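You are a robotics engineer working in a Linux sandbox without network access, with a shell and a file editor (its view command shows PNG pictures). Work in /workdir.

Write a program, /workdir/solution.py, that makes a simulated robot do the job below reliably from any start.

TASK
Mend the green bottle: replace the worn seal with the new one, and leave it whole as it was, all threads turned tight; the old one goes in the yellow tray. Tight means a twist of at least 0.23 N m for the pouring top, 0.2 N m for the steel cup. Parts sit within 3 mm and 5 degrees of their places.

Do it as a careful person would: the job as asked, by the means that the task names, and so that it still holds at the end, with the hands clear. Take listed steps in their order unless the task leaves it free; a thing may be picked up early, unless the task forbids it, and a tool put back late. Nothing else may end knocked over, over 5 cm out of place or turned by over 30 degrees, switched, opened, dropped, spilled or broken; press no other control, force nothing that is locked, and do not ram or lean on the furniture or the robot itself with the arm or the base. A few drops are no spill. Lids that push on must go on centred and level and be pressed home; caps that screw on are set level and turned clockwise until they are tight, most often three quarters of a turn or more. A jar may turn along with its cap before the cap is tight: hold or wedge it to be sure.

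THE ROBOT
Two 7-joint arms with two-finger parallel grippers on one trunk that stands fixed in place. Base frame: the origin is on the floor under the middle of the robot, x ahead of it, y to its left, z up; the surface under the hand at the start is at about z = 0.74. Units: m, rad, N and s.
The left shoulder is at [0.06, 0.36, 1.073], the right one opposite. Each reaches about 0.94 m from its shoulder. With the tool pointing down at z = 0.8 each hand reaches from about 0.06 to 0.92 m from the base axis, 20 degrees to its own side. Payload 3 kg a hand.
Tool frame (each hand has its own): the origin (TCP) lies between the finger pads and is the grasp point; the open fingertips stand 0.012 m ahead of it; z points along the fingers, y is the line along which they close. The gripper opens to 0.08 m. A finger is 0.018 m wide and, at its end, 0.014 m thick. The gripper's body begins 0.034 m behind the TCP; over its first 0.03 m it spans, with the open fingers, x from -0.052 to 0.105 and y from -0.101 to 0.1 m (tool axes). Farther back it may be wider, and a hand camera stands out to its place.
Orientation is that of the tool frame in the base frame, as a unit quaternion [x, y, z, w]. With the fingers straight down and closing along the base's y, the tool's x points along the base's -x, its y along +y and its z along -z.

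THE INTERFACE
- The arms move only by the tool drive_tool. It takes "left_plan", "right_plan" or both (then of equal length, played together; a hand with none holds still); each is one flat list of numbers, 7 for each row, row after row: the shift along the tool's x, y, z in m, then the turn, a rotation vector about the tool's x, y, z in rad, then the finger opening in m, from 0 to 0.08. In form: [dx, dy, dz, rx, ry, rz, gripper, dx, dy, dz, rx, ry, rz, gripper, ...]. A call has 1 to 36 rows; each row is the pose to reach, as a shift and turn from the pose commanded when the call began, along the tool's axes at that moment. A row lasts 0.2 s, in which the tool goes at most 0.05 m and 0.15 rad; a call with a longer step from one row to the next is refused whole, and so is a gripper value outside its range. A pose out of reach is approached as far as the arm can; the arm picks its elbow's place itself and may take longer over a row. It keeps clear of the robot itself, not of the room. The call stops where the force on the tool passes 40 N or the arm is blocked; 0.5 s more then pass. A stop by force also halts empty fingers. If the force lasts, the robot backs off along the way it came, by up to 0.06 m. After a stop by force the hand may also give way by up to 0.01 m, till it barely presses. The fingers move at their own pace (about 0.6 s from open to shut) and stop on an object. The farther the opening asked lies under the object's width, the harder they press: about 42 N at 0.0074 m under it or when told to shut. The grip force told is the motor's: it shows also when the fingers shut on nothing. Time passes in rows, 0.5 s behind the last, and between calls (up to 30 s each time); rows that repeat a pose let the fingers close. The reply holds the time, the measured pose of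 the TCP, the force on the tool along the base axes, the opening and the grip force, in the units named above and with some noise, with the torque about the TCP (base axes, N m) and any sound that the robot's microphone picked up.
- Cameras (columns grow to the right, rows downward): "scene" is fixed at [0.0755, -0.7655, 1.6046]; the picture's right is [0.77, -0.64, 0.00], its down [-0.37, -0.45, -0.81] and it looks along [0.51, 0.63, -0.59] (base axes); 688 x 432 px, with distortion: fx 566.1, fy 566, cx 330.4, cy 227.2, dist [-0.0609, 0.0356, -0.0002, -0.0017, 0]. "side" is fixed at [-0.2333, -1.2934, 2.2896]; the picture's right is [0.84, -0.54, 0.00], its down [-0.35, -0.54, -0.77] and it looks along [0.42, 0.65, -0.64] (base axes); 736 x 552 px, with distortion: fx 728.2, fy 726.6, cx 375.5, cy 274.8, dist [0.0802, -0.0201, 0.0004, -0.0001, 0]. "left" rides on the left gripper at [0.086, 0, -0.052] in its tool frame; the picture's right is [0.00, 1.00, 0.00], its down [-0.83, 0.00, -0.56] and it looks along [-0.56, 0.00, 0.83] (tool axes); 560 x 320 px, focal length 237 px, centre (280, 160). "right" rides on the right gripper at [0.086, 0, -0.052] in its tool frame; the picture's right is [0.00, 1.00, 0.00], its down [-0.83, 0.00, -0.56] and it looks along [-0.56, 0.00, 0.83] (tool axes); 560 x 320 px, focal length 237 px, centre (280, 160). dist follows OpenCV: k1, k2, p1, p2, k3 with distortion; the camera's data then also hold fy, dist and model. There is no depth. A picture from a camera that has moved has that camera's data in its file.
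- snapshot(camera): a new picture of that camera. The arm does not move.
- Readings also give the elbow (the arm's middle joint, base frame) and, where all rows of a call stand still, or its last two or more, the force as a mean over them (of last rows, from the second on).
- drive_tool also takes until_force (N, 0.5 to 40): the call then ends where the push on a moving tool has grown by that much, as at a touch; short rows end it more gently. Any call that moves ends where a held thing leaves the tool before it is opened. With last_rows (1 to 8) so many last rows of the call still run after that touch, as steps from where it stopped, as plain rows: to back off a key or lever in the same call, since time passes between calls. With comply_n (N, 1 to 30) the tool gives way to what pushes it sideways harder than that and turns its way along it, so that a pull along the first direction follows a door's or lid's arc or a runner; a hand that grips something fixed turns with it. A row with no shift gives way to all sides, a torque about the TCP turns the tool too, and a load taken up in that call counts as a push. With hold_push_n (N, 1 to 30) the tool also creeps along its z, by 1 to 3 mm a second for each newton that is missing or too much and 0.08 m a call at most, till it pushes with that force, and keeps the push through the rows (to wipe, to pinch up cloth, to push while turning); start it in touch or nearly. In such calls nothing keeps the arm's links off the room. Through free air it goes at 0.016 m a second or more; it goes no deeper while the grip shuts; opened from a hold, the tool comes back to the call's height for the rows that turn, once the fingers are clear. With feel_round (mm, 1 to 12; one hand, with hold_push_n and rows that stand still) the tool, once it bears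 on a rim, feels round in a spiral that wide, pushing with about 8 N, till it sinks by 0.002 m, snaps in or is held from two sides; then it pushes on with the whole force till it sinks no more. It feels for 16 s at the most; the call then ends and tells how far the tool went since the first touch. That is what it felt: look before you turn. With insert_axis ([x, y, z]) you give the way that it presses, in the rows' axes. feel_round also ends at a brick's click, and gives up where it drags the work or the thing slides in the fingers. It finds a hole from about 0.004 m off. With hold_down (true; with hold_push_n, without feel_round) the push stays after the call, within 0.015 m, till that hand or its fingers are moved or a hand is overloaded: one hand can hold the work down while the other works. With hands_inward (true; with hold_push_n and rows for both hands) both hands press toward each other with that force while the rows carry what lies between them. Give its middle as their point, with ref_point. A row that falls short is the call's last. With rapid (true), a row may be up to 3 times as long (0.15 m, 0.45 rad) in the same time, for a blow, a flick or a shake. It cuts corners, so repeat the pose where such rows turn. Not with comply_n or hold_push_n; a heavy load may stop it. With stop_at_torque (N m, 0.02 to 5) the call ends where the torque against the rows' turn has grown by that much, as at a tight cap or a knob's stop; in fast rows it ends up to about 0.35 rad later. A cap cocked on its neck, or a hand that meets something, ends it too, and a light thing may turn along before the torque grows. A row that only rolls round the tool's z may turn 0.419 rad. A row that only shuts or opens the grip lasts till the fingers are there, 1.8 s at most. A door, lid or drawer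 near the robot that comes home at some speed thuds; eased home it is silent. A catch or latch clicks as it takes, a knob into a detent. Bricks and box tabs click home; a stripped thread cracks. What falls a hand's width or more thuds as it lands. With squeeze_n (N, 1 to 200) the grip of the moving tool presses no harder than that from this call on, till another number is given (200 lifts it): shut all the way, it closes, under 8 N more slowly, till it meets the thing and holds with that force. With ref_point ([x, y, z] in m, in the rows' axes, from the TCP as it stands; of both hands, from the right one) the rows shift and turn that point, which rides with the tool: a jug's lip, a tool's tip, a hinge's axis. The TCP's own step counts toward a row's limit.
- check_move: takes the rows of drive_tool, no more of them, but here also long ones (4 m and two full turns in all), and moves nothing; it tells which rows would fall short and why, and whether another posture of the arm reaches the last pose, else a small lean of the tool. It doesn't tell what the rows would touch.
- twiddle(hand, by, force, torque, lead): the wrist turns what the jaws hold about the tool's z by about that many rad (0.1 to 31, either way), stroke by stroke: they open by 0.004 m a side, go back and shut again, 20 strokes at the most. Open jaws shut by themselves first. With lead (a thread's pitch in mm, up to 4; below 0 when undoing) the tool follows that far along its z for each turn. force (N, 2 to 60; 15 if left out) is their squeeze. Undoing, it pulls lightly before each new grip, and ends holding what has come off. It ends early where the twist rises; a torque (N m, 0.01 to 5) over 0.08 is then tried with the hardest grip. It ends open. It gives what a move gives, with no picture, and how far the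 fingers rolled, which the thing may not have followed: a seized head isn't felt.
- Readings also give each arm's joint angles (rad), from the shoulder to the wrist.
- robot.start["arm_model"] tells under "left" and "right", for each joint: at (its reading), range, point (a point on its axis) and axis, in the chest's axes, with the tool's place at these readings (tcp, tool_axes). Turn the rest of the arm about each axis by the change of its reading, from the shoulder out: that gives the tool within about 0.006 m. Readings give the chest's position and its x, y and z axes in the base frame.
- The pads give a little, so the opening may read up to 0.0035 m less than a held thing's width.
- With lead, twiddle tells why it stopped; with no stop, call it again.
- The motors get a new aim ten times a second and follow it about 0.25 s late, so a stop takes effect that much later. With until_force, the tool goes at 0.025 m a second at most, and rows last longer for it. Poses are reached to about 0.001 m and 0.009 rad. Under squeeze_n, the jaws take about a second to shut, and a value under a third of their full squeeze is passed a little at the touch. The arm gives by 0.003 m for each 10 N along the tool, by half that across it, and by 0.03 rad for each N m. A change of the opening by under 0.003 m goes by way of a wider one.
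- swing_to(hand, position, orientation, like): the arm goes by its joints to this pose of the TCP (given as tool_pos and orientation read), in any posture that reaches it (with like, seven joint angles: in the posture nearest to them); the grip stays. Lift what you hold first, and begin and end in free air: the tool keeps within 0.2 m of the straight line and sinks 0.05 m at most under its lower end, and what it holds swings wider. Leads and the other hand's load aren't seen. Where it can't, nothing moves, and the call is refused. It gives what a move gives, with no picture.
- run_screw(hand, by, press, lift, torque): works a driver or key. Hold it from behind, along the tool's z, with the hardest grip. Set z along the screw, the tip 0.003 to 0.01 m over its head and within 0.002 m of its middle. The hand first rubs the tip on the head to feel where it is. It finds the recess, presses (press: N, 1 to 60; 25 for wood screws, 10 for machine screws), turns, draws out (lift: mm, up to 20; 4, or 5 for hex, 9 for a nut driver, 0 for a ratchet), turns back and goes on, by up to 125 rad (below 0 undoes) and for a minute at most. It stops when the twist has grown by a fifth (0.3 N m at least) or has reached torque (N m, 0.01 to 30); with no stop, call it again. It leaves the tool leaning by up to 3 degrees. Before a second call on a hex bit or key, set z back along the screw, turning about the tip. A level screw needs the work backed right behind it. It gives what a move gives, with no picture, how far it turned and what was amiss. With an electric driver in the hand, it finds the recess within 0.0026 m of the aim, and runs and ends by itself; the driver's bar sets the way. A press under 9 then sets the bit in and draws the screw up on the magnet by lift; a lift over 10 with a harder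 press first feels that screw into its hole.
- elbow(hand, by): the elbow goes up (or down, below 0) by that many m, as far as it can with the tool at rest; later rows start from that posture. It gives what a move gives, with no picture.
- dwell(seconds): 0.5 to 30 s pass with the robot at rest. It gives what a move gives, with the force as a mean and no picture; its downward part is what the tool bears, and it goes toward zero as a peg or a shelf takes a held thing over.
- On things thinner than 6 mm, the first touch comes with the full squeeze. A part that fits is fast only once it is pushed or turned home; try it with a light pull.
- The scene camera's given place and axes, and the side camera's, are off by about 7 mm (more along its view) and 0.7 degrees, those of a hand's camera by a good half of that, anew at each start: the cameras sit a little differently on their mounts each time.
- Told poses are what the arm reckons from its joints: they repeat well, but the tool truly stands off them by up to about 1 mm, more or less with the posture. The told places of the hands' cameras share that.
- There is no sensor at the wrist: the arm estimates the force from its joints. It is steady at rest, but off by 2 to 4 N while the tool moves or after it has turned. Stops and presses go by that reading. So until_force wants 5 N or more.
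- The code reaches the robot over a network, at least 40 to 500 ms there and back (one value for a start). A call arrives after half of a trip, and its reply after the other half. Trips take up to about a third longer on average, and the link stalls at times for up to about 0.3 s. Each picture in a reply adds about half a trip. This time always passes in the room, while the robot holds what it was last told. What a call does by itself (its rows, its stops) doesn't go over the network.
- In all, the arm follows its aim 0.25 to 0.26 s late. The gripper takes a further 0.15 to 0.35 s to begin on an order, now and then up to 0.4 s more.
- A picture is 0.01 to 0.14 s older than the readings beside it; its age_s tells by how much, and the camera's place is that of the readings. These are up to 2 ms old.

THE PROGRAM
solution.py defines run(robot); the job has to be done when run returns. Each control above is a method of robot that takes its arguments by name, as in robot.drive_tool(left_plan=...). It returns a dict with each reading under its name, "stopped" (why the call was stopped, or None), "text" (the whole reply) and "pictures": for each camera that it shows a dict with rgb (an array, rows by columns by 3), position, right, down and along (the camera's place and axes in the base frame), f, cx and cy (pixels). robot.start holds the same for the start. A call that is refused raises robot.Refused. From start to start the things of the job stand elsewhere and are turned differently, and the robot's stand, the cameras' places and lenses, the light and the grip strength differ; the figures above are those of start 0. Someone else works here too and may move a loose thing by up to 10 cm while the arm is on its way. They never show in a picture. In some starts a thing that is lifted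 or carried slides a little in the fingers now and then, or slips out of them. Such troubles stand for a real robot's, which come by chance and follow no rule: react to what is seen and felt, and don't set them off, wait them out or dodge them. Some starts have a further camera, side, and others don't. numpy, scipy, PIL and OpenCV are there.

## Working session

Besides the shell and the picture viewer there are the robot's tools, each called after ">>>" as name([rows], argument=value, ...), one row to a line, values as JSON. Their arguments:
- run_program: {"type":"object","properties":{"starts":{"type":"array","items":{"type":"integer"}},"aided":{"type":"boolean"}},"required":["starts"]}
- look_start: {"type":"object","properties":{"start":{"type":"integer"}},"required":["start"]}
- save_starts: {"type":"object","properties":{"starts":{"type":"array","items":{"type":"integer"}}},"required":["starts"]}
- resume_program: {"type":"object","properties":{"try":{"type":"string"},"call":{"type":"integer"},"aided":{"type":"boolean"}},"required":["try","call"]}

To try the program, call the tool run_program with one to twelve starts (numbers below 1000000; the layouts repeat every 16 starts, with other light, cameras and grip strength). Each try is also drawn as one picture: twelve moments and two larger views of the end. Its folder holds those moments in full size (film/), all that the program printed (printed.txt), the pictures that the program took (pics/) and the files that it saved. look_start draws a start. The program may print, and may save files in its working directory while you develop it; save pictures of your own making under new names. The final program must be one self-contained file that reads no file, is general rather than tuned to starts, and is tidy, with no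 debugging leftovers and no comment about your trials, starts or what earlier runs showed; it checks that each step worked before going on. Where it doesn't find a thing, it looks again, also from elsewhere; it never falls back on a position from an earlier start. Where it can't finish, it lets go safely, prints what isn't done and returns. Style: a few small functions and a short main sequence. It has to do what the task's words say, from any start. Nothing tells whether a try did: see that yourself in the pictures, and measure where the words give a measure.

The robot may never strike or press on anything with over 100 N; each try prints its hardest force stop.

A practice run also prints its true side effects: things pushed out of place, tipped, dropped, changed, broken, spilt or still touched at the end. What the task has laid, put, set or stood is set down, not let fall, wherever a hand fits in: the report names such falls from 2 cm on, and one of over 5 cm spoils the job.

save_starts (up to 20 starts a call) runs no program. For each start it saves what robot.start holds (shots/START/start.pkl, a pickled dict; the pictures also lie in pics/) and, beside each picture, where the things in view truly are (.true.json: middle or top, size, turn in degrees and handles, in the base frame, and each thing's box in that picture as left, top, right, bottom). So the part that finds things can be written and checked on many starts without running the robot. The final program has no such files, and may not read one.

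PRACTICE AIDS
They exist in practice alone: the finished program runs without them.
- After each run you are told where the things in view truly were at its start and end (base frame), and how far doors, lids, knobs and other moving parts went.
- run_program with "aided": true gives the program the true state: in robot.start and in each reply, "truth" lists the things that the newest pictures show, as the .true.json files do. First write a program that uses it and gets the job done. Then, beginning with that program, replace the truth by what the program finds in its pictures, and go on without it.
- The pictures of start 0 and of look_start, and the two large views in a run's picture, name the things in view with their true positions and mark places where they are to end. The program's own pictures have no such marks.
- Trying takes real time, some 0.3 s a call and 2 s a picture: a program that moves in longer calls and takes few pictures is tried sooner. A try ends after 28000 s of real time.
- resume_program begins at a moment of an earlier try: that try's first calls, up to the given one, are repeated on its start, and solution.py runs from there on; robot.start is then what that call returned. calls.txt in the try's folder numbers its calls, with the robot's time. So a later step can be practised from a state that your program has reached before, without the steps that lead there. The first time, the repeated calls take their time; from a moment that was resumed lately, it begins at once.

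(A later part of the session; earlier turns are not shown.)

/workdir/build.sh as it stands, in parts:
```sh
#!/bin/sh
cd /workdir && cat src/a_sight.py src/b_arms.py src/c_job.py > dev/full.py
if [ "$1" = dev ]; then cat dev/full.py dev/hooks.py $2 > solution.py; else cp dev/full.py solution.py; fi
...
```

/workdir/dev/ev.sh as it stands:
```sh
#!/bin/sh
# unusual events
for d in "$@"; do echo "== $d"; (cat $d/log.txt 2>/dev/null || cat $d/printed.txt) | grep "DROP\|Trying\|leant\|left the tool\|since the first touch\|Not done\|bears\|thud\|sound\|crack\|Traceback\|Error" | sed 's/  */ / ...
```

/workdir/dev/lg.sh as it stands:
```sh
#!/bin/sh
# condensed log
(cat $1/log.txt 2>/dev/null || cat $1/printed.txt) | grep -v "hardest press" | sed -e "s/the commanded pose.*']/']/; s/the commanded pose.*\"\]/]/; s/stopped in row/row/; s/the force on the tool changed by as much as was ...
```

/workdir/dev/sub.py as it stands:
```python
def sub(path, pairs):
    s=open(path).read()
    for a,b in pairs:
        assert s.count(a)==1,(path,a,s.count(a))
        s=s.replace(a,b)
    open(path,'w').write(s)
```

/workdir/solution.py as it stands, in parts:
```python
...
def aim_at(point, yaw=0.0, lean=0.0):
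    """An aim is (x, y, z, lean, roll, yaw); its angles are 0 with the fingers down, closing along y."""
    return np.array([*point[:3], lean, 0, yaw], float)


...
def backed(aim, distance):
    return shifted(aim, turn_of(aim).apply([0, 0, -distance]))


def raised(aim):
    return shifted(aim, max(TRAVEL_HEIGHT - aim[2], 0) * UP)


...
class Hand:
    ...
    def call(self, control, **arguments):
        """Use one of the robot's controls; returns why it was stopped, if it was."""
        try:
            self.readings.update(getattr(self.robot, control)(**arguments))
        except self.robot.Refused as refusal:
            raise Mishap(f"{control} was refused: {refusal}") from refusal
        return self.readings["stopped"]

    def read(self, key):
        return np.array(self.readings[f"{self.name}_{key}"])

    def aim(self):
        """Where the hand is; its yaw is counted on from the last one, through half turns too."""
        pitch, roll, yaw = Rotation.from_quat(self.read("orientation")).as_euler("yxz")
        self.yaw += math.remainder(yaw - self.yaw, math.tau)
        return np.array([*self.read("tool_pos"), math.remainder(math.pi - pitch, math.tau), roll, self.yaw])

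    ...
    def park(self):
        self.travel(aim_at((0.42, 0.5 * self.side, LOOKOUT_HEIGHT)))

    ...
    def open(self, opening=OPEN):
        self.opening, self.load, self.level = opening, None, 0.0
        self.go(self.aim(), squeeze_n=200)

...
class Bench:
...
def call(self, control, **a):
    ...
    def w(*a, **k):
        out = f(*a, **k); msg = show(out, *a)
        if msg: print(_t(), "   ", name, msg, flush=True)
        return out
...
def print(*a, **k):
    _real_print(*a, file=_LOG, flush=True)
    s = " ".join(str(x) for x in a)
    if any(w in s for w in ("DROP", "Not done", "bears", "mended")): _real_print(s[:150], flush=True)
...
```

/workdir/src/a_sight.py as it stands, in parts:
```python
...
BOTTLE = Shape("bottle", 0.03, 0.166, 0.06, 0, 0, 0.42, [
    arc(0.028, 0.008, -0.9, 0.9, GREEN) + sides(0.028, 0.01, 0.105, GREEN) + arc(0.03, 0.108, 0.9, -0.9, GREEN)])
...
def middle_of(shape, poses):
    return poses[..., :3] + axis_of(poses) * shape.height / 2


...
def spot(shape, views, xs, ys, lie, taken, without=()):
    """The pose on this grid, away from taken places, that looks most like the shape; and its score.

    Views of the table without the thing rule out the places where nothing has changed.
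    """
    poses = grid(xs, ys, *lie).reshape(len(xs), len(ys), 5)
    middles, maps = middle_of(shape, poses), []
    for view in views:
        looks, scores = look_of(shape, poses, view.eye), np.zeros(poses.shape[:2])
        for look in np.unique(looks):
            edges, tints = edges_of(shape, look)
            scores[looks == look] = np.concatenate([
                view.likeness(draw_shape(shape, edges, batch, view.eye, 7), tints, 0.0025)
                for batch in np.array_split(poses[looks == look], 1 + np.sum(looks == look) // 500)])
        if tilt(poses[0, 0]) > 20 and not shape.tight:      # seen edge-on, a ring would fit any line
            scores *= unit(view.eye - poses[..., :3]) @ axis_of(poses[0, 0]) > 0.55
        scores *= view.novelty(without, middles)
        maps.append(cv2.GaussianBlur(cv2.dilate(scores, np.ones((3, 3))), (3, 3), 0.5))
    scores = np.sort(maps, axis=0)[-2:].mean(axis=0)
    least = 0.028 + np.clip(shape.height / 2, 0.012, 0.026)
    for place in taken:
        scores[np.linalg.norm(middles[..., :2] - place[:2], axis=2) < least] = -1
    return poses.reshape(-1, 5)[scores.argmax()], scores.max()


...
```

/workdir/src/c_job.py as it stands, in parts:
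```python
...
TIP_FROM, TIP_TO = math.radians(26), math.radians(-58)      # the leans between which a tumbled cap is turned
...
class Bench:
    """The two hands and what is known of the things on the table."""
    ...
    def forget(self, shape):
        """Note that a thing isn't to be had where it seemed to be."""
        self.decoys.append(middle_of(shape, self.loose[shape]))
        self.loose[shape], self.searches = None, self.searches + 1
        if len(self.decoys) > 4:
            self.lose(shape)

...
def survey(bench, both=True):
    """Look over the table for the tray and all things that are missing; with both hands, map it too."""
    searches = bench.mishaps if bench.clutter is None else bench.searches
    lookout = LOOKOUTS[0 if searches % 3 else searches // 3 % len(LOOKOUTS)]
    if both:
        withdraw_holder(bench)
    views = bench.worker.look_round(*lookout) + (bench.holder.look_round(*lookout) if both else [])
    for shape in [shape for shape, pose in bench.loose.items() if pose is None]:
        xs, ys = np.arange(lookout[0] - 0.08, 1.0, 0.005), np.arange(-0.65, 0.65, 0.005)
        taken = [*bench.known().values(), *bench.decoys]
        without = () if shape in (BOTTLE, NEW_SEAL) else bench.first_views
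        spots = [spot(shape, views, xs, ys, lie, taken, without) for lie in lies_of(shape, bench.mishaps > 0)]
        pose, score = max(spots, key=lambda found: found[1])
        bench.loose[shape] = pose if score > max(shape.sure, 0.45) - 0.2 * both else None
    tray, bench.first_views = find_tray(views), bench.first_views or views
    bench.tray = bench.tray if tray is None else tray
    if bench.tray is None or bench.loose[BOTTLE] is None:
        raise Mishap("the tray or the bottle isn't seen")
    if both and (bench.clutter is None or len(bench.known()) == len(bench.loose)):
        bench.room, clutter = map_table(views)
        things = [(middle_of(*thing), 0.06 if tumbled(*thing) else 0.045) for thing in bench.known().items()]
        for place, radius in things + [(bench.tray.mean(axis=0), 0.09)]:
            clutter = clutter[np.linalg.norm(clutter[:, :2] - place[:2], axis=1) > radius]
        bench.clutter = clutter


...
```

```bash
cd /workdir; dev/ev.sh runs/035_start100 runs/035_start103 runs/035_start110 | cut -c1-140; dev/lg.sh runs/035_start100 | awk '$1>380 || /Trying/' | grep -v " screw \| spot \|like 0.[01234]\|find_tray" | cut -c1-150 | sed -n 5,90p
```

```text
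== runs/035_start100
 159.5 >> left ['heard: thud'] F [0.6 0.1 0.8] p [0.5191 0.0339 0.9598]
 161.2 DROP steel cup row 1 / 13 from [ 0.5671 -0.0831 0.9357] at [0.5192 0.0338 0.9598] -> [0.387, 0.389, 0.77] tilt 90
Trying again: the left hand was stopped: forced: the held thing left the tool.
Trying again: the steel cup isn't on the bottle.
Trying again: the steel cup lies another way up.
 344.9 >> left ['heard: thud'] F [-0.1 -0.4 -0.1] p [0.5544 0.0547 0.9594]
 346.6 DROP pouring top row 3 / 12 from [ 0.5668 -0.085 0.9311] at [0.5548 0.0549 0.9593] -> [0.663, 0.132, 0.755] tilt 180
Trying again: the left hand was stopped: forced: the held thing left the tool.
Trying again: the pouring top isn't on the bottle.
Trying again: the pouring top lies another way up.
 465.5 >> left ['the left forearm leant on something, up to 55 N', 'stopped in row 8 (left hand): the arm was blocked (forearm on something 
Trying again: the left hand was stopped: stopped in row 8 (left hand): the arm was blocked (forearm on something outside); the commanded pos
 484.9 >> left ['the left forearm leant on something, up to 43 N', 'stopped in row 22 (left hand): the arm was blocked (forearm on something
Trying again: the fingers didn't get round the pouring top.
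 486.1 >> left ['the left forearm leant on something, up to 10 N'] F [ 0.8 -0.3 -1.1] p [0.4303 0.4074 0.7804]
Trying again: the pouring top lies another way up.
Trying again: the pouring top isn't where it was.
Trying again: the bottle isn't where it was.
Trying again: the pouring top isn't where it was.
Trying again: the tray or the bottle isn't seen.
== runs/035_start103
 166.8 >> left ['heard: thud'] F [-1.1 -0.4 -0.4] p [0.4935 0.2743 0.9602]
 168.6 DROP steel cup row 6 / 15 from [0.7407 0.0525 0.9359] at [0.4935 0.2743 0.9601] -> [0.545, 0.229, 0.765] tilt 0
Trying again: the left hand was stopped: forced: the held thing left the tool.
Trying again: the steel cup isn't on the bottle.
Trying again: the steel cup lies another way up.
Trying again: the fingers met the bottle instead of the worn seal.
 505.3 >> left ['heard: thud'] F [-2.5 0.9 1.4] p [0.6148 0.1008 0.9598]
 507.0 DROP pouring top row 4 / 13 from [0.5202 0.1405 0.799 ] at [0.6144 0.1008 0.9597] -> [0.563, 0.127, 0.755] tilt 0
Trying again: the left hand was stopped: forced: the held thing left the tool.
Trying again: the pouring top isn't on the bottle.
Trying again: the pouring top lies another way up.
The pouring top bears a twist of 0.46 N m.
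Trying again: the left hand didn't get where it was sent.
The steel cup bears a twist of 0.57 N m.
== runs/035_start110
 151.4 >> left ['heard: thud'] F [ 0.6 -1.2 -0.6] p [0.6096 0.0457 0.9596]
 153.0 DROP steel cup row 1 / 10 from [ 0.7 -0.0505 0.9358] at [0.6098 0.0453 0.9594] -> [0.658, 0.01, 0.77] tilt 169
Trying again: the left hand was stopped: forced: the held thing left the tool.
Trying again: the bottle has shifted in the hand.
Trying again: the steel cup isn't on the bottle.
Trying again: the steel cup lies another way up.
 411.2 >> left ['heard: thud'] F [ 1. 0.4 -0.5] p [0.6042 0.0422 0.9601]
 412.8 DROP pouring top row 1 / 14 from [ 0.6964 -0.0519 0.9311] at [0.6041 0.042 0.9602] -> [0.623, 0.042, 0.755] tilt 0
Trying again: the left hand was stopped: forced: the held thing left the tool.
Trying again: the pouring top isn't on the bottle.
Trying again: the fingers met the bottle instead of the worn seal.
Trying again: the bottle lies 0.016 m from where it was.
 652.3 >> left ['heard: thud'] F [-0.5 0.5 -0.3] p [0.4491 0.1975 0.9604]
 653.9 DROP pouring top row 2 / 15 from [0.4202 0.2297 0.7986] at [0.449 0.1968 0.9608] -> [0.424, 0.255, 0.755] tilt 0
Trying again: the left hand was stopped: forced: the held thing left the tool.
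Trying again: the pouring top isn't on the bottle.
Trying again: the pouring top lies another way up.
The pouring top bears a twist of 0.55 N m.
The steel cup bears a twist of 0.51 N m.
Trying again: the pouring top isn't on the bottle.
 384.6 best_grip left pouring top [0.665 0.13 ] cost 0.18 lean,yaw [26.0, -71.0]
 411.5 measure pouring top [0.664 0.1296 0.7407] like 0.66 err [ 1. -2.4 0.7] tilt 3.7/180
 411.5 measure pouring top [0.6421 0.1506 0.766 ] like 0.51 err [-20.9 18.6 26. ] tilt 90.0/180
 411.5 measure pouring top [0.6697 0.1598 0.766 ] like 0.52 err [ 6.7 27.8 26. ] tilt 90.0/180
 411.5 measure pouring top [0.6689 0.1564 0.766 ] like 0.51 err [ 5.9 24.4 26. ] tilt 90.0/180
 411.5 measure pouring top [0.6601 0.1556 0.766 ] like 0.50 err [-2.9 23.6 26. ] tilt 90.0/180
 411.5 measure pouring top [0.6502 0.155 0.766 ] like 0.50 err [-12.8 23. 26. ] tilt 90.0/180
 411.5 measure pouring top [0.6421 0.1507 0.766 ] like 0.51 err [-20.9 18.7 26. ] tilt 90.0/180
 411.5 measure pouring top [0.6627 0.1331 0.77 ] like 0.78 err [-0.3 1.1 30. ] tilt 180.0/180
 426.8 grip left 0.052 True w 0.0512 f 25.2
 428.1 ++ in hand pouring top [ 6.7 -0.1 19.4] tilt 180 at [0.6562 0.1524 0.7964]
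 439.4 ++ in hand pouring top [-13.2 0.2 14.2] tilt 96 at [0.4298 0.396 0.8007]
 443.7 >> left ['row 18 (left hand): FORCE'] F [-0.9 -1.5 1.7] p [0.4303 0.3942 0.77 ]
 451.3 measure pouring top [0.4315 0.3931 0.7543] like 0.55 err [ 0.5 -2.9 3.3] tilt 9.1/90
 451.3 measure pouring top [0.4123 0.3815 0.766 ] like 0.50 err [-18.7 -14.5 15. ] tilt 90.0/90
 451.3 measure pouring top [0.4283 0.3822 0.766 ] like 0.67 err [ -2.7 -13.8 15. ] tilt 90.0/90
 451.3 measure pouring top [0.4308 0.3817 0.766 ] like 0.90 err [ -0.2 -14.3 15. ] tilt 90.0/90
 451.3 measure pouring top [0.4341 0.3824 0.766 ] like 0.61 err [ 3.1 -13.6 15. ] tilt 90.0/90
 451.3 measure pouring top [0.4398 0.4011 0.766 ] like 0.55 err [ 8.8 5.1 15. ] tilt 90.0/90
 451.3 measure pouring top [0.4314 0.4063 0.766 ] like 0.78 err [ 0.4 10.3 15. ] tilt 90.0/90
 451.3 measure pouring top [0.4308 0.406 0.766 ] like 0.84 err [-0.2 10. 15. ] tilt 90.0/90
 451.3 measure pouring top [0.4308 0.406 0.766 ] like 0.84 err [-0.2 10. 15. ] tilt 90.0/90
 451.3 measure pouring top [0.4219 0.3995 0.766 ] like 0.56 err [-9.1 3.5 15. ] tilt 90.0/90
 451.3 measure pouring top [0.4308 0.3843 0.77 ] like 0.58 err [ -0.2 -11.7 19. ] tilt 180.0/90
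Trying again: the pouring top lies another way up.
 460.9 best_grip left pouring top [0.4308 0.3817] cost 0.46 lean,yaw [26.0, -92.0]
 465.5 >> left ['the left forearm leant on something, up to 55 N', 'row 8 (left hand): the arm was blocked (forearm on something outside)'] F [-0.1 0.
Trying again: the left hand was stopped: row 8 (left hand): the arm was blocked (forearm on something outside); the commanded pose is now the measured
 468.6 best_grip left pouring top [0.4308 0.3817] cost 0.47 lean,yaw [26.0, -92.0]
 473.0 measure pouring top [0.4337 0.3933 0.7517] like 0.52 err [ 2.7 -2.7 0.7] tilt 16.1/90
 473.0 measure pouring top [0.4267 0.3829 0.766 ] like 0.65 err [ -4.3 -13.1 15. ] tilt 90.0/90
 473.0 measure pouring top [0.4306 0.3823 0.766 ] like 0.89 err [ -0.4 -13.7 15. ] tilt 90.0/90
 473.0 measure pouring top [0.4334 0.3823 0.766 ] like 0.76 err [ 2.4 -13.7 15. ] tilt 90.0/90
 473.0 measure pouring top [0.4406 0.4048 0.766 ] like 0.56 err [ 9.6 8.8 15. ] tilt 90.0/90
 473.0 measure pouring top [0.4391 0.4065 0.766 ] like 0.57 err [ 8.1 10.5 15. ] tilt 90.0/90
 473.0 measure pouring top [0.4312 0.4049 0.766 ] like 0.77 err [ 0.2 8.9 15. ] tilt 90.0/90
 473.0 measure pouring top [0.4209 0.4073 0.766 ] like 0.55 err [-10.1 11.3 15. ] tilt 90.0/90
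 473.0 measure pouring top [0.4216 0.4016 0.766 ] like 0.55 err [-9.4 5.6 15. ] tilt 90.0/90
 473.0 measure pouring top [0.4296 0.3861 0.77 ] like 0.58 err [-1.4 -9.9 19. ] tilt 180.0/90
 484.9 >> left ['the left forearm leant on something, up to 43 N', 'row 22 (left hand): the arm was blocked (forearm on something outside)'] F [ 0.7 -
Trying again: the fingers didn't get round the pouring top.
 486.1 >> left ['the left forearm leant on something, up to 10 N'] F [ 0.8 -0.3 -1.1] p [0.4303 0.4074 0.7804]
 488.6 best_grip left pouring top [0.4306 0.3823] cost 1.95 lean,yaw [26.0, 88.0]
 498.6 measure pouring top [0.4321 0.4095 0.7414] like 0.51 err [ 1.1 13.5 -9.6] tilt 8.5/90
 498.6 measure pouring top [0.4204 0.3907 0.766 ] like 0.51 err [-10.6 -5.3 15. ] tilt 90.0/90
 498.6 measure pouring top [0.4211 0.3846 0.766 ] like 0.63 err [ -9.9 -11.4 15. ] tilt 90.0/90
 498.6 measure pouring top [0.4233 0.3824 0.766 ] like 0.67 err [ -7.7 -13.6 15. ] tilt 90.0/90
 498.6 measure pouring top [0.4308 0.3809 0.766 ] like 0.87 err [ -0.2 -15.1 15. ] tilt 90.0/90
 498.6 measure pouring top [0.4384 0.3826 0.766 ] like 0.62 err [ 7.4 -13.4 15. ] tilt 90.0/90
 498.6 measure pouring top [0.44 0.3888 0.766 ] like 0.52 err [ 9. -7.2 15. ] tilt 90.0/90
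 498.6 measure pouring top [0.4499 0.4002 0.766 ] like 0.55 err [18.9 4.2 15. ] tilt 90.0/90
 498.6 measure pouring top [0.4307 0.404 0.766 ] like 0.64 err [-0.3 8. 15. ] tilt 90.0/90
 498.6 measure pouring top [0.4307 0.404 0.766 ] like 0.64 err [-0.3 8. 15. ] tilt 90.0/90
 498.6 measure pouring top [0.4305 0.4042 0.766 ] like 0.64 err [-0.5 8.2 15. ] tilt 90.0/90
 498.6 measure pouring top [0.4298 0.4004 0.77 ] like 0.60 err [-1.2 4.4 19. ] tilt 180.0/90
 514.9 grip left 0.052 True w 0.0508 f 25.3
 516.2 ++ in hand pouring top [ 6.8 0.3 20. ] tilt 90 at [0.4303 0.3753 0.8069]
 524.4 ++ in hand pouring top [ 6.2 -0.4 19.3] tilt 87 at [0.4298 0.4228 0.9601]
 529.8 ++ in hand pouring top [-13.2 -0.4 13.6] tilt 171 at [0.4303 0.3945 0.8014]
 535.3 >> left ['row 24 (left hand): FORCE'] F [ 1.9 -0.2 0. ] p [0.4302 0.3945 0.7599]
 541.6 measure pouring top [0.4301 0.3926 0.7358] like 0.51 err [ 0.1 -4.4 -4.2] tilt 1.8/180
 541.6 measure pouring top [0.4306 0.3969 0.77 ] like 0.70 err [ 0.6 -0.1 30. ] tilt 180.0/180
Trying again: the pouring top lies another way up.
 550.3 best_grip left pouring top [0.4306 0.3969] cost 0.21 lean,yaw [26.0, -59.0]
 555.6 measure pouring top [0.4313 0.3953 0.741 ] like 0.63 err [ 1.3 -1.7 1. ] tilt 2.7/180
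 555.6 measure pouring top [0.4304 0.3968 0.77 ] like 0.81 err [ 0.4 -0.2 30. ] tilt 180.0/180
 568.4 grip left 0.052 True w 0.0507 f 24.5
 569.8 ++ in hand pouring top [ 5.3 -0.3 19.3] tilt 180 at [0.4194 0.4143 0.7957]
 578.8 ++ in hand pouring top [-13.6 -0.3 13.9] tilt 96 at [0.4312 0.3955 0.8019]
 583.1 >> left ['row 18 (left hand): FORCE'] F [-2.4 0. 2.1] p [0.4297 0.3952 0.7706]
 589.4 measure pouring top [0.4197 0.3962 0.766 ] like 0.51 err [-9.3 1.2 15. ] tilt 90.0/90
 589.4 measure pouring top [0.4258 0.3812 0.766 ] like 0.68 err [ -3.2 -13.8 15. ] tilt 90.0/90
 589.4 measure pouring top [0.4285 0.3805 0.766 ] like 0.90 err [ -0.5 -14.5 15. ] tilt 90.0/90
 589.4 measure pouring top [0.4308 0.3809 0.766 ] like 0.67 err [ 1.8 -14.1 15. ] tilt 90.0/90
 589.4 measure pouring top [0.4376 0.3967 0.766 ] like 0.52 err [ 8.6 1.7 15. ] tilt 90.0/90
 589.4 measure pouring top [0.4294 0.4051 0.766 ] like 0.79 err [ 0.4 10.1 15. ] tilt 90.0/90
 589.4 measure pouring top [0.4287 0.4047 0.766 ] like 0.83 err [-0.3 9.7 15. ] tilt 90.0/90
 589.4 measure pouring top [0.4206 0.3974 0.766 ] like 0.54 err [-8.4 2.4 15. ] tilt 90.0/90
 589.4 measure pouring top [0.4193 0.3986 0.766 ] like 0.54 err [-9.7 3.6 15. ] tilt 90.0/90
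 589.4 measure pouring top [0.4283 0.3828 0.77 ] like 0.59 err [ -0.7 -12.2 19. ] tilt 180.0/90
Trying again: the pouring top lies another way up.
 598.1 best_grip left pouring top [0.4285 0.3805] cost 1.93 lean,yaw [0.0, -2.0]
 604.7 measure pouring top [0.4283 0.3801 0.766 ] like 0.67 err [ -0.7 -14.9 15. ] tilt 90.0/90
 604.7 measure pouring top [0.4278 0.4043 0.766 ] like 0.60 err [-1.2 9.3 15. ] tilt 90.0/90
 604.7 measure pouring top [0.4238 0.4081 0.766 ] like 0.52 err [-5.2 13.1 15. ] tilt 90.0/90
```

```bash
cd /workdir && dev/lg.sh runs/035_start100 | awk '$1>598 || /Trying/' | grep -v " screw \|find_tray\|measure.*like 0.[01234]" | cut -c1-150 | sed -n 10,75p; grep -l "leant" runs/*/log.txt runs/*/printed.txt; grep -h "leant" runs/*/log.txt runs/*/printed.txt | cut -c1-260 | sed 's/  */ /g' | head -20
```

```text
Trying again: the pouring top lies another way up.
 598.1 best_grip left pouring top [0.4285 0.3805] cost 1.93 lean,yaw [0.0, -2.0]
 604.7 measure pouring top [0.4283 0.3801 0.766 ] like 0.67 err [ -0.7 -14.9 15. ] tilt 90.0/90
 604.7 measure pouring top [0.4278 0.4043 0.766 ] like 0.60 err [-1.2 9.3 15. ] tilt 90.0/90
 604.7 measure pouring top [0.4238 0.4081 0.766 ] like 0.52 err [-5.2 13.1 15. ] tilt 90.0/90
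 620.5 grip left 0.03 True w 0.0262 f 25.2
 621.8 ++ in hand pouring top [-1.3 0.1 36. ] tilt 93 at [0.4276 0.395 0.826 ]
 629.8 ++ in hand pouring top [ 5.4 0.2 33.9] tilt 93 at [0.4299 0.43 0.8328]
 632.9 ++ in hand pouring top [-14.2 0.3 28.8] tilt 92 at [0.4304 0.396 0.8013]
 636.6 >> left ['row 15 (left hand): FORCE'] F [ 0.6 -0.2 0.7] p [0.4295 0.3955 0.7781]
 643.0 measure pouring top [0.4087 0.4103 0.766 ] like 0.54 err [-20.3 -0.7 15. ] tilt 90.0/90
 643.0 measure pouring top [0.4387 0.4118 0.766 ] like 0.54 err [ 9.7 0.8 15. ] tilt 90.0/90
Trying again: the pouring top isn't where it was.
 669.5 spot pouring top [ 0.635 -0.185] score 0.30 err [ 206. -596. 15.] tilt 90.0/90
 669.5 spot pouring top [ 0.495 -0.08 ] score 0.26 err [ 66. -491. 15.] tilt 90.0/90
 669.5 spot pouring top [ 0.49 -0.09] score 0.25 err [ 61. -501. 15.] tilt 90.0/90
 669.5 spot pouring top [ 0.515 -0.085] score 0.26 err [ 86. -496. 15.] tilt 90.0/90
 669.5 spot pouring top [ 0.515 -0.065] score 0.28 err [ 86. -476. 15.] tilt 90.0/90
 669.5 spot pouring top [ 0.5 -0.07] score 0.35 err [ 71. -481. 15.] tilt 90.0/90
 669.5 spot pouring top [ 0.51 -0.075] score 0.30 err [ 81. -486. 15.] tilt 90.0/90
 669.5 spot pouring top [ 0.595 -0.165] score 0.30 err [ 166. -576. 15.] tilt 90.0/90
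 669.5 spot pouring top [ 0.495 -0.075] score 0.37 err [ 66. -486. 15.] tilt 90.0/90
 669.5 spot pouring top [ 0.605 -0.19 ] score 0.30 err [ 176. -601. 19.] tilt 180.0/90
 733.3 spot pouring top [ 0.615 -0.04 ] score 0.40 err [ 186. -451. 15.] tilt 90.0/90
 733.3 spot pouring top [ 0.61 -0.065] score 0.35 err [ 181. -476. 15.] tilt 90.0/90
 733.3 spot pouring top [ 0.615 -0.035] score 0.35 err [ 186. -446. 15.] tilt 90.0/90
 733.3 spot pouring top [ 0.615 -0.05 ] score 0.39 err [ 186. -461. 15.] tilt 90.0/90
 733.3 spot pouring top [ 0.555 -0.055] score 0.34 err [ 126. -466. 15.] tilt 90.0/90
 733.3 spot pouring top [ 0.64 -0.04] score 0.25 err [ 211. -451. 15.] tilt 90.0/90
 733.3 spot pouring top [ 0.63 -0.05] score 0.27 err [ 201. -461. 15.] tilt 90.0/90
 733.3 spot pouring top [ 0.63 -0.16] score 0.30 err [ 201. -571. 15.] tilt 90.0/90
 733.3 spot pouring top [ 0.62 -0.16] score 0.29 err [ 191. -571. 15.] tilt 90.0/90
 733.3 spot pouring top [ 0.635 -0.02 ] score 0.33 err [ 206. -431. 15.] tilt 90.0/90
 733.3 spot pouring top [ 0.63 -0.03] score 0.35 err [ 201. -441. 15.] tilt 90.0/90
 733.3 spot pouring top [ 0.63 -0.05] score 0.39 err [ 201. -461. 19.] tilt 180.0/90
 766.0 best_grip left pouring top [ 0.615 -0.04 ] cost 3.53 lean,yaw [24.0, -86.0]
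 766.0 best_grip right pouring top [ 0.615 -0.04 ] cost 3.77 lean,yaw [-24.0, 95.0]
 767.5 choose_azimuth 73 (bearing 29)
 776.9 measure bottle [ 0.5656 -0.0841 0.74 ] like 0.71 err [-0.4 -0.1 0.5] tilt 0.0/0
 780.5 measure bottle [ 0.5672 -0.085 0.74 ] like 0.59 err [ 1.2 -1. 0.5] tilt 0.0/0
 784.6 grip right 0.06 True w 0.0587 f 43.0
 784.6 slide_bottle [ 0.5672 -0.085 ]
 788.1 ** moved worn seal [0.567, -0.084, 0.86] -> [0.477, -0.105, 0.86] tilt 0
 788.1 ++ in hand bottle [-58.6 -0.3 7.2] tilt 0 at [ 0.4768 -0.107 0.7995]
 788.1 slide_bottle [ 0.4772 -0.105 ]
 800.6 best_grip left pouring top [ 0.615 -0.04 ] cost 1.96 lean,yaw [0.0, -86.0]
 800.6 best_grip right pouring top [ 0.615 -0.04 ] cost 2.21 lean,yaw [0.0, 95.0]
Trying again: the pouring top isn't where it was.
 853.6 spot pouring top [ 0.505 -0.08 ] score 0.33 err [ 76. -491. 15.] tilt 90.0/90
 853.6 spot pouring top [ 0.495 -0.08 ] score 0.36 err [ 66. -491. 15.] tilt 90.0/90
 853.6 spot pouring top [ 0.485 -0.075] score 0.42 err [ 56. -486. 15.] tilt 90.0/90
 853.6 spot pouring top [ 0.495 -0.08 ] score 0.42 err [ 66. -491. 15.] tilt 90.0/90
 853.6 spot pouring top [ 0.52 -0.075] score 0.30 err [ 91. -486. 15.] tilt 90.0/90
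 853.6 spot pouring top [ 0.505 -0.19 ] score 0.27 err [ 76. -601. 15.] tilt 90.0/90
 853.6 spot pouring top [ 0.53 -0.215] score 0.28 err [ 101. -626. 15.] tilt 90.0/90
 853.6 spot pouring top [ 0.495 -0.05 ] score 0.27 err [ 66. -461. 15.] tilt 90.0/90
 853.6 spot pouring top [ 0.51 -0.195] score 0.25 err [ 81. -606. 15.] tilt 90.0/90
 853.6 spot pouring top [ 0.51 -0.065] score 0.29 err [ 81. -476. 15.] tilt 90.0/90
 853.6 spot pouring top [ 0.495 -0.065] score 0.33 err [ 66. -476. 19.] tilt 180.0/90
 886.3 best_grip left pouring top [ 0.485 -0.075] cost inf lean,yaw None
 886.3 best_grip right pouring top [ 0.485 -0.075] cost inf lean,yaw None
 887.9 choose_azimuth 69 (bearing 31)
Trying again: the bottle isn't where it was.
 912.9 best_grip left pouring top [ 0.485 -0.075] cost 0.70 lean,yaw [26.0, -126.0]
 912.9 best_grip right pouring top [ 0.485 -0.075] cost 1.21 lean,yaw [26.0, 54.0]
Trying again: the pouring top isn't where it was.
runs/021_start104/log.txt
runs/025_start107/log.txt
runs/035_start100/log.txt
runs/012_start9/printed.txt
runs/014_start11/printed.txt
 413.9 >> left ['the left forearm leant on something, up to 47 N', 'stopped in row 8 (left hand): the arm was blocked (forearm on something outside)'] F [ 1.5 -0.3 -2.1] p [0.4624 0.3412 0.8164]
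 491.7 >> left ['the left forearm leant on something, up to 30 N', 'stopped in row 12 (left hand): the arm was blocked (forearm on something outside)'] F [-0.5 1.6 -0.6] p [0.4502 0.2362 0.9606]
 492.9 >> left ['the left forearm leant on something, up to 18 N'] F [-0.8 1.8 -0.2] p [0.4501 0.2361 0.961 ]
 493.8 >> left ['the left forearm leant on something, up to 18 N'] F [-0.7 1.8 -0.2] p [0.4501 0.2361 0.961 ]
 494.7 >> left ['the left forearm leant on something, up to 18 N'] F [-0.6 1.8 -0.3] p [0.4501 0.2361 0.961 ]
 495.8 >> left ['the left forearm leant on something, up to 27 N', 'stopped in row 2 (left hand): the arm was blocked'] F [-0.9 1.9 0.4] p [0.45 0.2355 0.9614]
 496.7 >> left ['the left forearm leant on something, up to 6 N'] F [-0.9 1.5 0.9] p [0.4499 0.2356 0.9611]
 465.5 >> left ['the left forearm leant on something, up to 55 N', 'stopped in row 8 (left hand): the arm was blocked (forearm on something outside)'] F [-0.1 0.6 1.1] p [0.43 0.4341 0.8483]
 484.9 >> left ['the left forearm leant on something, up to 43 N', 'stopped in row 22 (left hand): the arm was blocked (forearm on something outside)'] F [ 0.7 -0.2 -1.4] p [0.4303 0.4076 0.7803]
 486.1 >> left ['the left forearm leant on something, up to 10 N'] F [ 0.8 -0.3 -1.1] p [0.4303 0.4074 0.7804]
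 >> 20.2 ['the right forearm leant on something, up to 6 N']
 51.4 >> left ['the left forearm leant on something, up to 37 N', 'hardest press of base, trunk or arm so far: 37 N'] F [ 0.3 -0.4 -0.9] p [ 0.7847 -0.0047 0.769 ]
 52.6 >> left ['the left forearm leant on something, up to 38 N', 'hardest press of base, trunk or arm so far: 38 N'] F [ 0.7 -0.5 -0.9] p [ 0.7837 -0.0045 0.7688]
 55.1 >> left ['the left forearm leant on something, up to 36 N', 'hardest press of base, trunk or arm so far: 38 N'] F [ 0.2 -0.2 -1.6] p [ 0.7835 -0.0053 0.9455]
 74.4 >> left ['the left forearm leant on something, up to 36 N', 'hardest press of base, trunk or arm so far: 38 N'] F [-0.8 0.8 0.5] p [ 0.7844 -0.0044 0.7692]
 75.6 >> left ['the left forearm leant on something, up to 38 N', 'hardest press of base, trunk or arm so far: 38 N'] F [-0.7 0.4 0.6] p [ 0.7844 -0.0048 0.7697]
 78.1 >> left ['the left forearm leant on something, up to 37 N', 'hardest press of base, trunk or arm so far: 38 N'] F [-0.3 0.4 -0.4] p [ 0.7829 -0.0049 0.9447]
 97.3 >> left ['the left forearm leant on something, up to 36 N', 'hardest press of base, trunk or arm so far: 38 N'] F [-0.3 0.5 0. ] p [ 0.7843 -0.005 0.7697]
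 98.3 >> left ['the left forearm leant on something, up to 39 N', 'hardest press of base, trunk or arm so far: 38 N'] F [0.1 0.7 0. ] p [ 0.7845 -0.0053 0.77 ]
 100.8 >> left ['the left forearm leant on something, up to 39 N', 'hardest press of base, trunk or arm so far: 39 N'] F [ 2. 0. -1.3] p [ 0.7833 -0.0042 0.9449]
```

View /workdir/runs/035_start100/film.png

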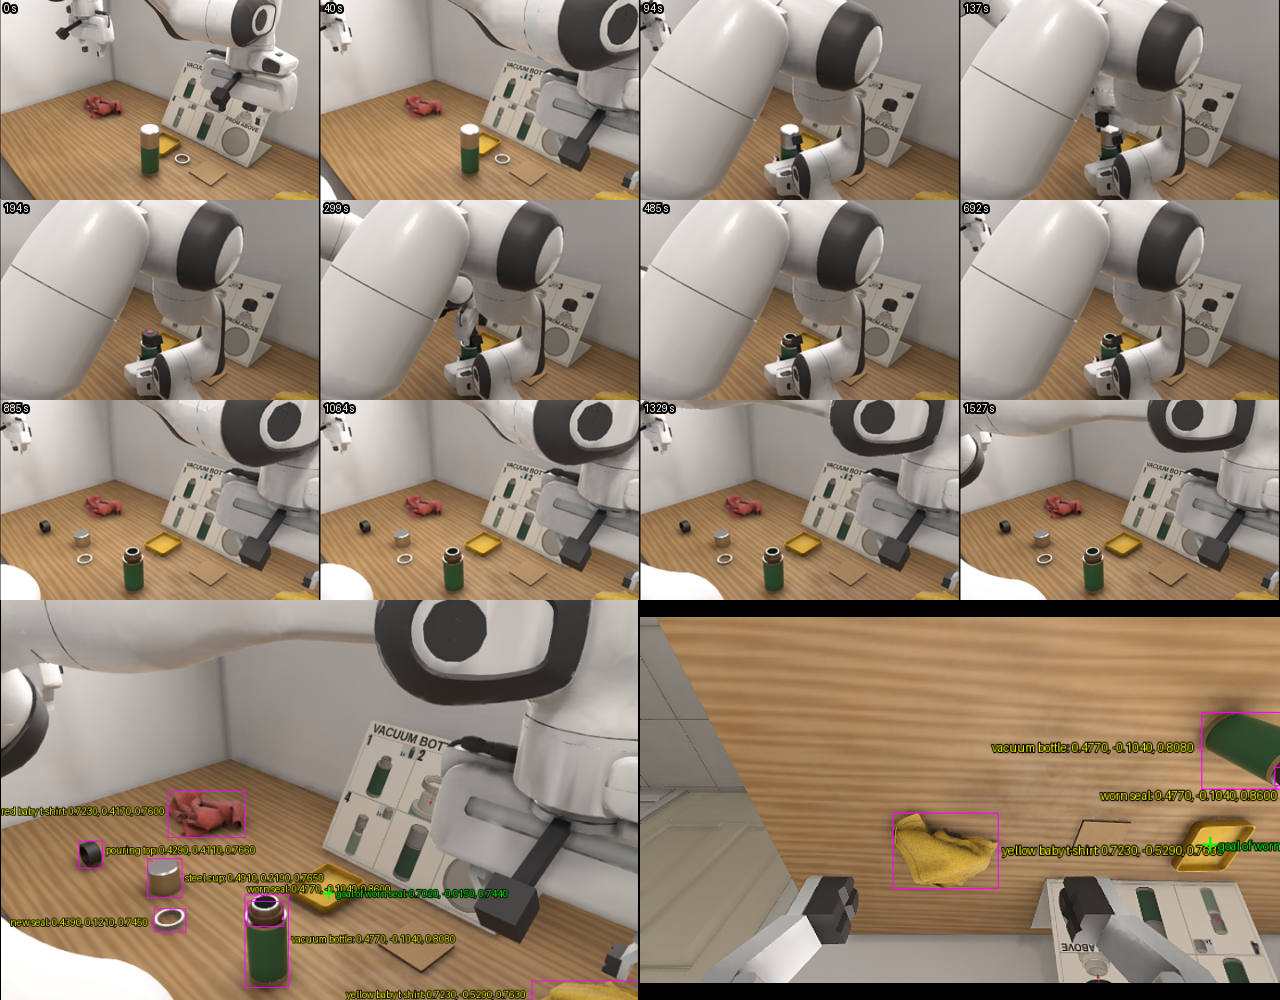

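```bash
cd /workdir && python - <<'E'
exec(open('/workdir/dev/sub.py').read())
sub('src/a_sight.py',[
('''    least = 0.028 + np.clip(shape.height / 2, 0.012, 0.026)
    for place in taken:
        scores[np.linalg.norm(middles[..., :2] - place[:2], axis=2) < least] = -1
''','''    for place in () if shape is BOTTLE else taken:
        scores[np.linalg.norm(middles[..., :2] - place[:2], axis=2) < max(0.04, 0.028 + shape.height / 2)] = -1
''')])
sub('src/c_job.py',[
('''        """Note that a thing isn't to be had where it seemed to be."""
        self.decoys.append(middle_of(shape, self.loose[shape]))
''','''        """Note that a thing isn't to be had where it seemed to be; a place that a search gave is shunned next."""
        self.decoys += [middle_of(shape, self.loose[shape])] if self.searches else []
'''),
('if len(self.decoys) > 4:','if len(self.decoys) > 3:'),
('''        bench.loose[shape] = pose if score > max(shape.sure, 0.45) - 0.2 * both else None
''','''        enough = max(shape.sure - 0.15, 0.25) if both else max(shape.sure, 0.45)
        bench.loose[shape] = pose if score > enough else None
'''),
])
E
./build.sh; cat >> solution.py <<'E'

def run(robot):
    b = Bench(robot); w = b.worker
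    def show(tag):
        print(tag, w.read("tool_pos").round(2), "elbow", w.read("elbow").round(2), w.read("joint angles").round(1), [l for l in w.readings["text"].split("\n") if "leant" in l])
    def go(tag, *aims):
        try: w.go(*aims)
        except Mishap as m: print("  !", str(m)[:100])
        show(tag)
    w.park(); show("park")
    for y in (0.2, 0.39):
        c = np.array([0.43, y, 0.8]); yaw = -math.pi / 2
        for k in range(2):
            go("from", raised(w.aim()), raised(aim_at(c, yaw, TIP_FROM)), backed(aim_at(c, yaw, TIP_FROM), 0.04))
            go("to", aim_at(c, yaw, TIP_TO))
            go("level", backed(w.aim(), 0.07), backed(aim_at(c, yaw, 0), 0.06))
            if k:
                w.call("elbow", hand="left", by=0.3); show("elbow up")
        go("from", raised(w.aim()), raised(aim_at(c, yaw, TIP_FROM)), backed(aim_at(c, yaw, TIP_FROM), 0.04))
        w.park(); show("park")
E
```

```text
1130 dev/full.py
```

>>> run_program(starts=[100], aided=true)

```text
start 100: the program ran to its end; ended at 61 s after 19 calls; force stops 0; side effects: none; picture: runs/036_start100/film.png
truly, at the start (base frame, m): vacuum bottle middle [0.565, -0.084, 0.808], turned -72.0 degrees; new seal middle [0.684, -0.124, 0.745], turned -178.0 degrees; steel cup middle [0.565, -0.084, 0.881], turned -72.0 degrees; scrap tray top [0.698, -0.013, 0.744], turned -176.0 degrees; seal card middle [0.692, -0.229, 0.743], turned -93.0 degrees; yellow baby t-shirt middle [0.723, -0.529, 0.763], its own corners (two of the hem, then the upper outer ends) [[0.779, -0.578, 0.775], [0.627, -0.58, 0.742], [0.709, -0.434, 0.741], [0.798, -0.561, 0.767]], the middle of its top edge [0.79, -0.575, 0.742], 25% lying open; yellow tray middle [0.698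, -0.013, 0.751], turned -176.0 degrees
truly, at the end (base frame, m): vacuum bottle middle [0.565, -0.084, 0.808], turned -72.0 degrees; new seal middle [0.684, -0.124, 0.745], turned -178.0 degrees; steel cup middle [0.565, -0.084, 0.881], turned -72.0 degrees; scrap tray top [0.698, -0.013, 0.744], turned -176.0 degrees; seal card middle [0.692, -0.229, 0.743], turned -93.0 degrees; yellow baby t-shirt middle [0.723, -0.529, 0.763], its own corners (two of the hem, then the upper outer ends) [[0.779, -0.578, 0.775], [0.627, -0.58, 0.742], [0.709, -0.434, 0.741], [0.798, -0.561, 0.767]], the middle of its top edge [0.79, -0.575, 0.742], 25% lying open; red baby t-shirt middle [0.723, 0.417, 0.76], its own corners (two of the hem, then the upper outer ends) [[0.679, 0.438, 0.741], [0.711, 0.435, 0.742], [0.661, 0.448, 0.743], [0.754, 0.363, 0.741]], the middle of its top edge [0.73, 0.486, 0.742], 28% lying open
park [0.42 0.5  1.08] elbow [-0.04  0.39  1.38] [ 0.  -0.5 -0.4  2.5 -0.2  1.1 -0.2] []
from [0.43 0.22 0.84] elbow [0.19 0.43 1.36] [ 2.1 -0.3 -1.9  2.8  0.6  0.2 -2. ] []
to [0.43 0.2  0.8 ] elbow [0.35 0.37 1.22] [ 2.9 -0.9 -2.1  2.2 -1.2  1.8 -0. ] []
level [0.43 0.2  0.86] elbow [0.23 0.63 1.12] [ 1.9 -1.4 -1.6  2.6 -1.5  1.4 -0.3] []
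  ! the left hand was stopped: stopped in row 9 (left hand): the arm was blocked (forearm on something o
from [0.44 0.2  0.96] elbow [0.16 0.66 1.13] [ 1.6 -1.4 -1.5  2.6 -1.2  1.1 -0.5] ['the left forearm leant on something, up to 22 N']
to [0.43 0.2  0.8 ] elbow [0.36 0.38 1.21] [ 2.8 -1.  -2.1  2.2 -1.3  1.9  0. ] []
level [0.43 0.2  0.86] elbow [0.23 0.63 1.12] [ 1.9 -1.4 -1.6  2.6 -1.5  1.4 -0.3] []
elbow up [0.43 0.2  0.86] elbow [0.16 0.36 1.39] [ 2.1 -0.1 -1.8  2.7 -0.3  0.4 -1. ] []
from [0.43 0.22 0.84] elbow [0.2  0.52 1.32] [ 1.9 -0.6 -1.9  2.8 -0.5  0.2 -1.2] []
park [0.42 0.5  1.08] elbow [-0.05  0.46  1.36] [ 0.4 -0.7 -0.7  2.5 -0.4  1.2 -0. ] []
from [0.43 0.41 0.84] elbow [0.07 0.62 1.27] [ 1.3 -0.8 -1.8  2.7 -0.8  0.6 -1.4] []
to [0.43 0.39 0.8 ] elbow [0.27 0.44 1.31] [ 2.5 -0.6 -2.3  2.5 -1.4  1.5 -0.2] []
level [0.43 0.39 0.86] elbow [0.09 0.58 1.32] [ 1.3 -0.7 -1.6  2.7 -1.1  0.8 -0.9] []
from [0.43 0.41 0.84] elbow [0.04 0.66 1.21] [ 1.2 -1.1 -1.8  2.7 -1.   0.8 -1.3] []
to [0.43 0.39 0.8 ] elbow [0.28 0.46 1.29] [ 2.4 -0.7 -2.2  2.5 -1.5  1.6 -0.1] []
level [0.43 0.39 0.86] elbow [0.08 0.61 1.29] [ 1.3 -0.8 -1.6  2.7 -1.2  0.9 -0.8] []
elbow up [0.43 0.39 0.86] elbow [0.12 0.38 1.39] [ 0.7 -0.1 -0.8  2.8 -0.2  0.4 -1.5] []
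from [0.43 0.41 0.84] elbow [0.13 0.5  1.36] [ 1.5 -0.4 -1.8  2.7  0.1  0.5 -2.1] []
park [0.42 0.5  1.08] elbow [-0.03  0.38  1.39] [-0.  -0.5 -0.3  2.6 -0.2  1.1 -0.2] []
```

```bash
cd /workdir && cat build.sh && grep -n "def tip_up" -A60 src/c_job.py
```

```text
#!/bin/sh
cd /workdir && cat src/a_sight.py src/b_arms.py src/c_job.py > dev/full.py
if [ "$1" = dev ]; then cat dev/full.py dev/hooks.py $2 > solution.py; else cp dev/full.py solution.py; fi
python -m pyflakes dev/full.py 2>/dev/null; python -c "import ast;ast.parse(open('/workdir/solution.py').read())"; wc -l dev/full.py
356:def tip_up(bench, hand):
357-    """Set down a tumbled cap; the worker leans far over to do so, which turns it a quarter toward upright."""
358-    cap, yaw = hand.load, -hand.side * math.pi / 2
359-    leans = (TIP_TO if hand is bench.worker else hand.aim()[3], TIP_FROM)
360-    for place in free_places(bench, hand):
361-        aims = [backed(aim_at(at(place, TABLE + 0.03), yaw, lean), back) for lean in leans for back in (0.006, 0.07)]
362-        if hand.clearance(aims, opening_for(cap), bench.obstacles(hand, cap, place)) > 0.015:
363-            break
364-    hand.travel(aims[-1])
365-    hand.go(shifted(aims[0], 0.028 * UP))
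366-    hand.go(shifted(aims[0], -0.018 * UP), step=0.002, until_force=7)
367-    hand.open(opening_for(cap))
368-    bench.loose[cap] = place
369-    hand.go(backed(hand.aim(), 0.07), step=0.02)
370-    hand.go(backed(grip_aim(cap, place, yaw, 0), 0.08))
371-    recheck(bench, hand, cap, any_way_up=True)
372-
373-
374-def put_aside(bench, hand):
375-    if hand.level == math.inf:
376-        return tip_up(bench, hand)
377-    level = np.clip(hand.level, -0.66, 0.42)
378-    for place in free_places(bench, hand):
379-        _, aim = best_grip(bench, hand, hand.load, place, level)
380-        if aim is not None and abs(aim[3] - level) < 0.01 + 0.05 * bench.mishaps:
381-            return put_down(bench, hand, place, aim)
382-
383-
384-# ---------------------------------------------------------------- working on the bottle
385-
386-def start_afresh(bench, trouble):
387-    """Take both hands off the bottle, so that it stands flat again and is gripped anew."""
388-    bench.worker.open()
389-    bench.worker.park()
390-    release_bottle(bench)
391-    raise Mishap(trouble)
392-
393-
394-def sight_bottle(bench):
395-    """Look down on the held bottle and note its axis; tells whether what should be outermost sits in place."""
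396-    worker, shape, axis = bench.worker, bench.outermost(), bench.loose[BOTTLE]
397-    guess = upright(axis, TABLE + shape.seat)
398-    worker.open()
399-    worker.travel(aim_at(at(axis, guess[2] + shape.height + 0.045), bench.work_yaw()))
400-    pose, fit = measure(shape, worker.look(), guess, 0 if shape is NECK else 0.002, 0)
401-    if fit < shape.sure or apart(pose, axis) > 0.012:
402-        return False
403-    if apart(pose, axis) > 0.005 + 0.001 * bench.mishaps:
404-        start_afresh(bench, "the bottle has shifted in the hand")
405-    bench.loose[BOTTLE] = upright(pose, TABLE)
406-    return abs(pose[2] - guess[2]) < 0.003
407-
408-
409-def regrip(bench, part, yaw, squeeze):
410-    """Grip a part on the bottle anew at this yaw; if it isn't there, it counts as missing."""
411-    worker = bench.worker
412-    height = TABLE + part.seat + part.grip
413-    height += RISE * np.clip(1 - bench.fitted[part] / THREAD, 0, 1) if part.tight else 0.001 * (bench.mishaps % 3)
414-    if worker.opening == 0:
415-        worker.open(opening_for(part))
416-    above = at(bench.loose[BOTTLE], max(worker.aim()[2], height))
```

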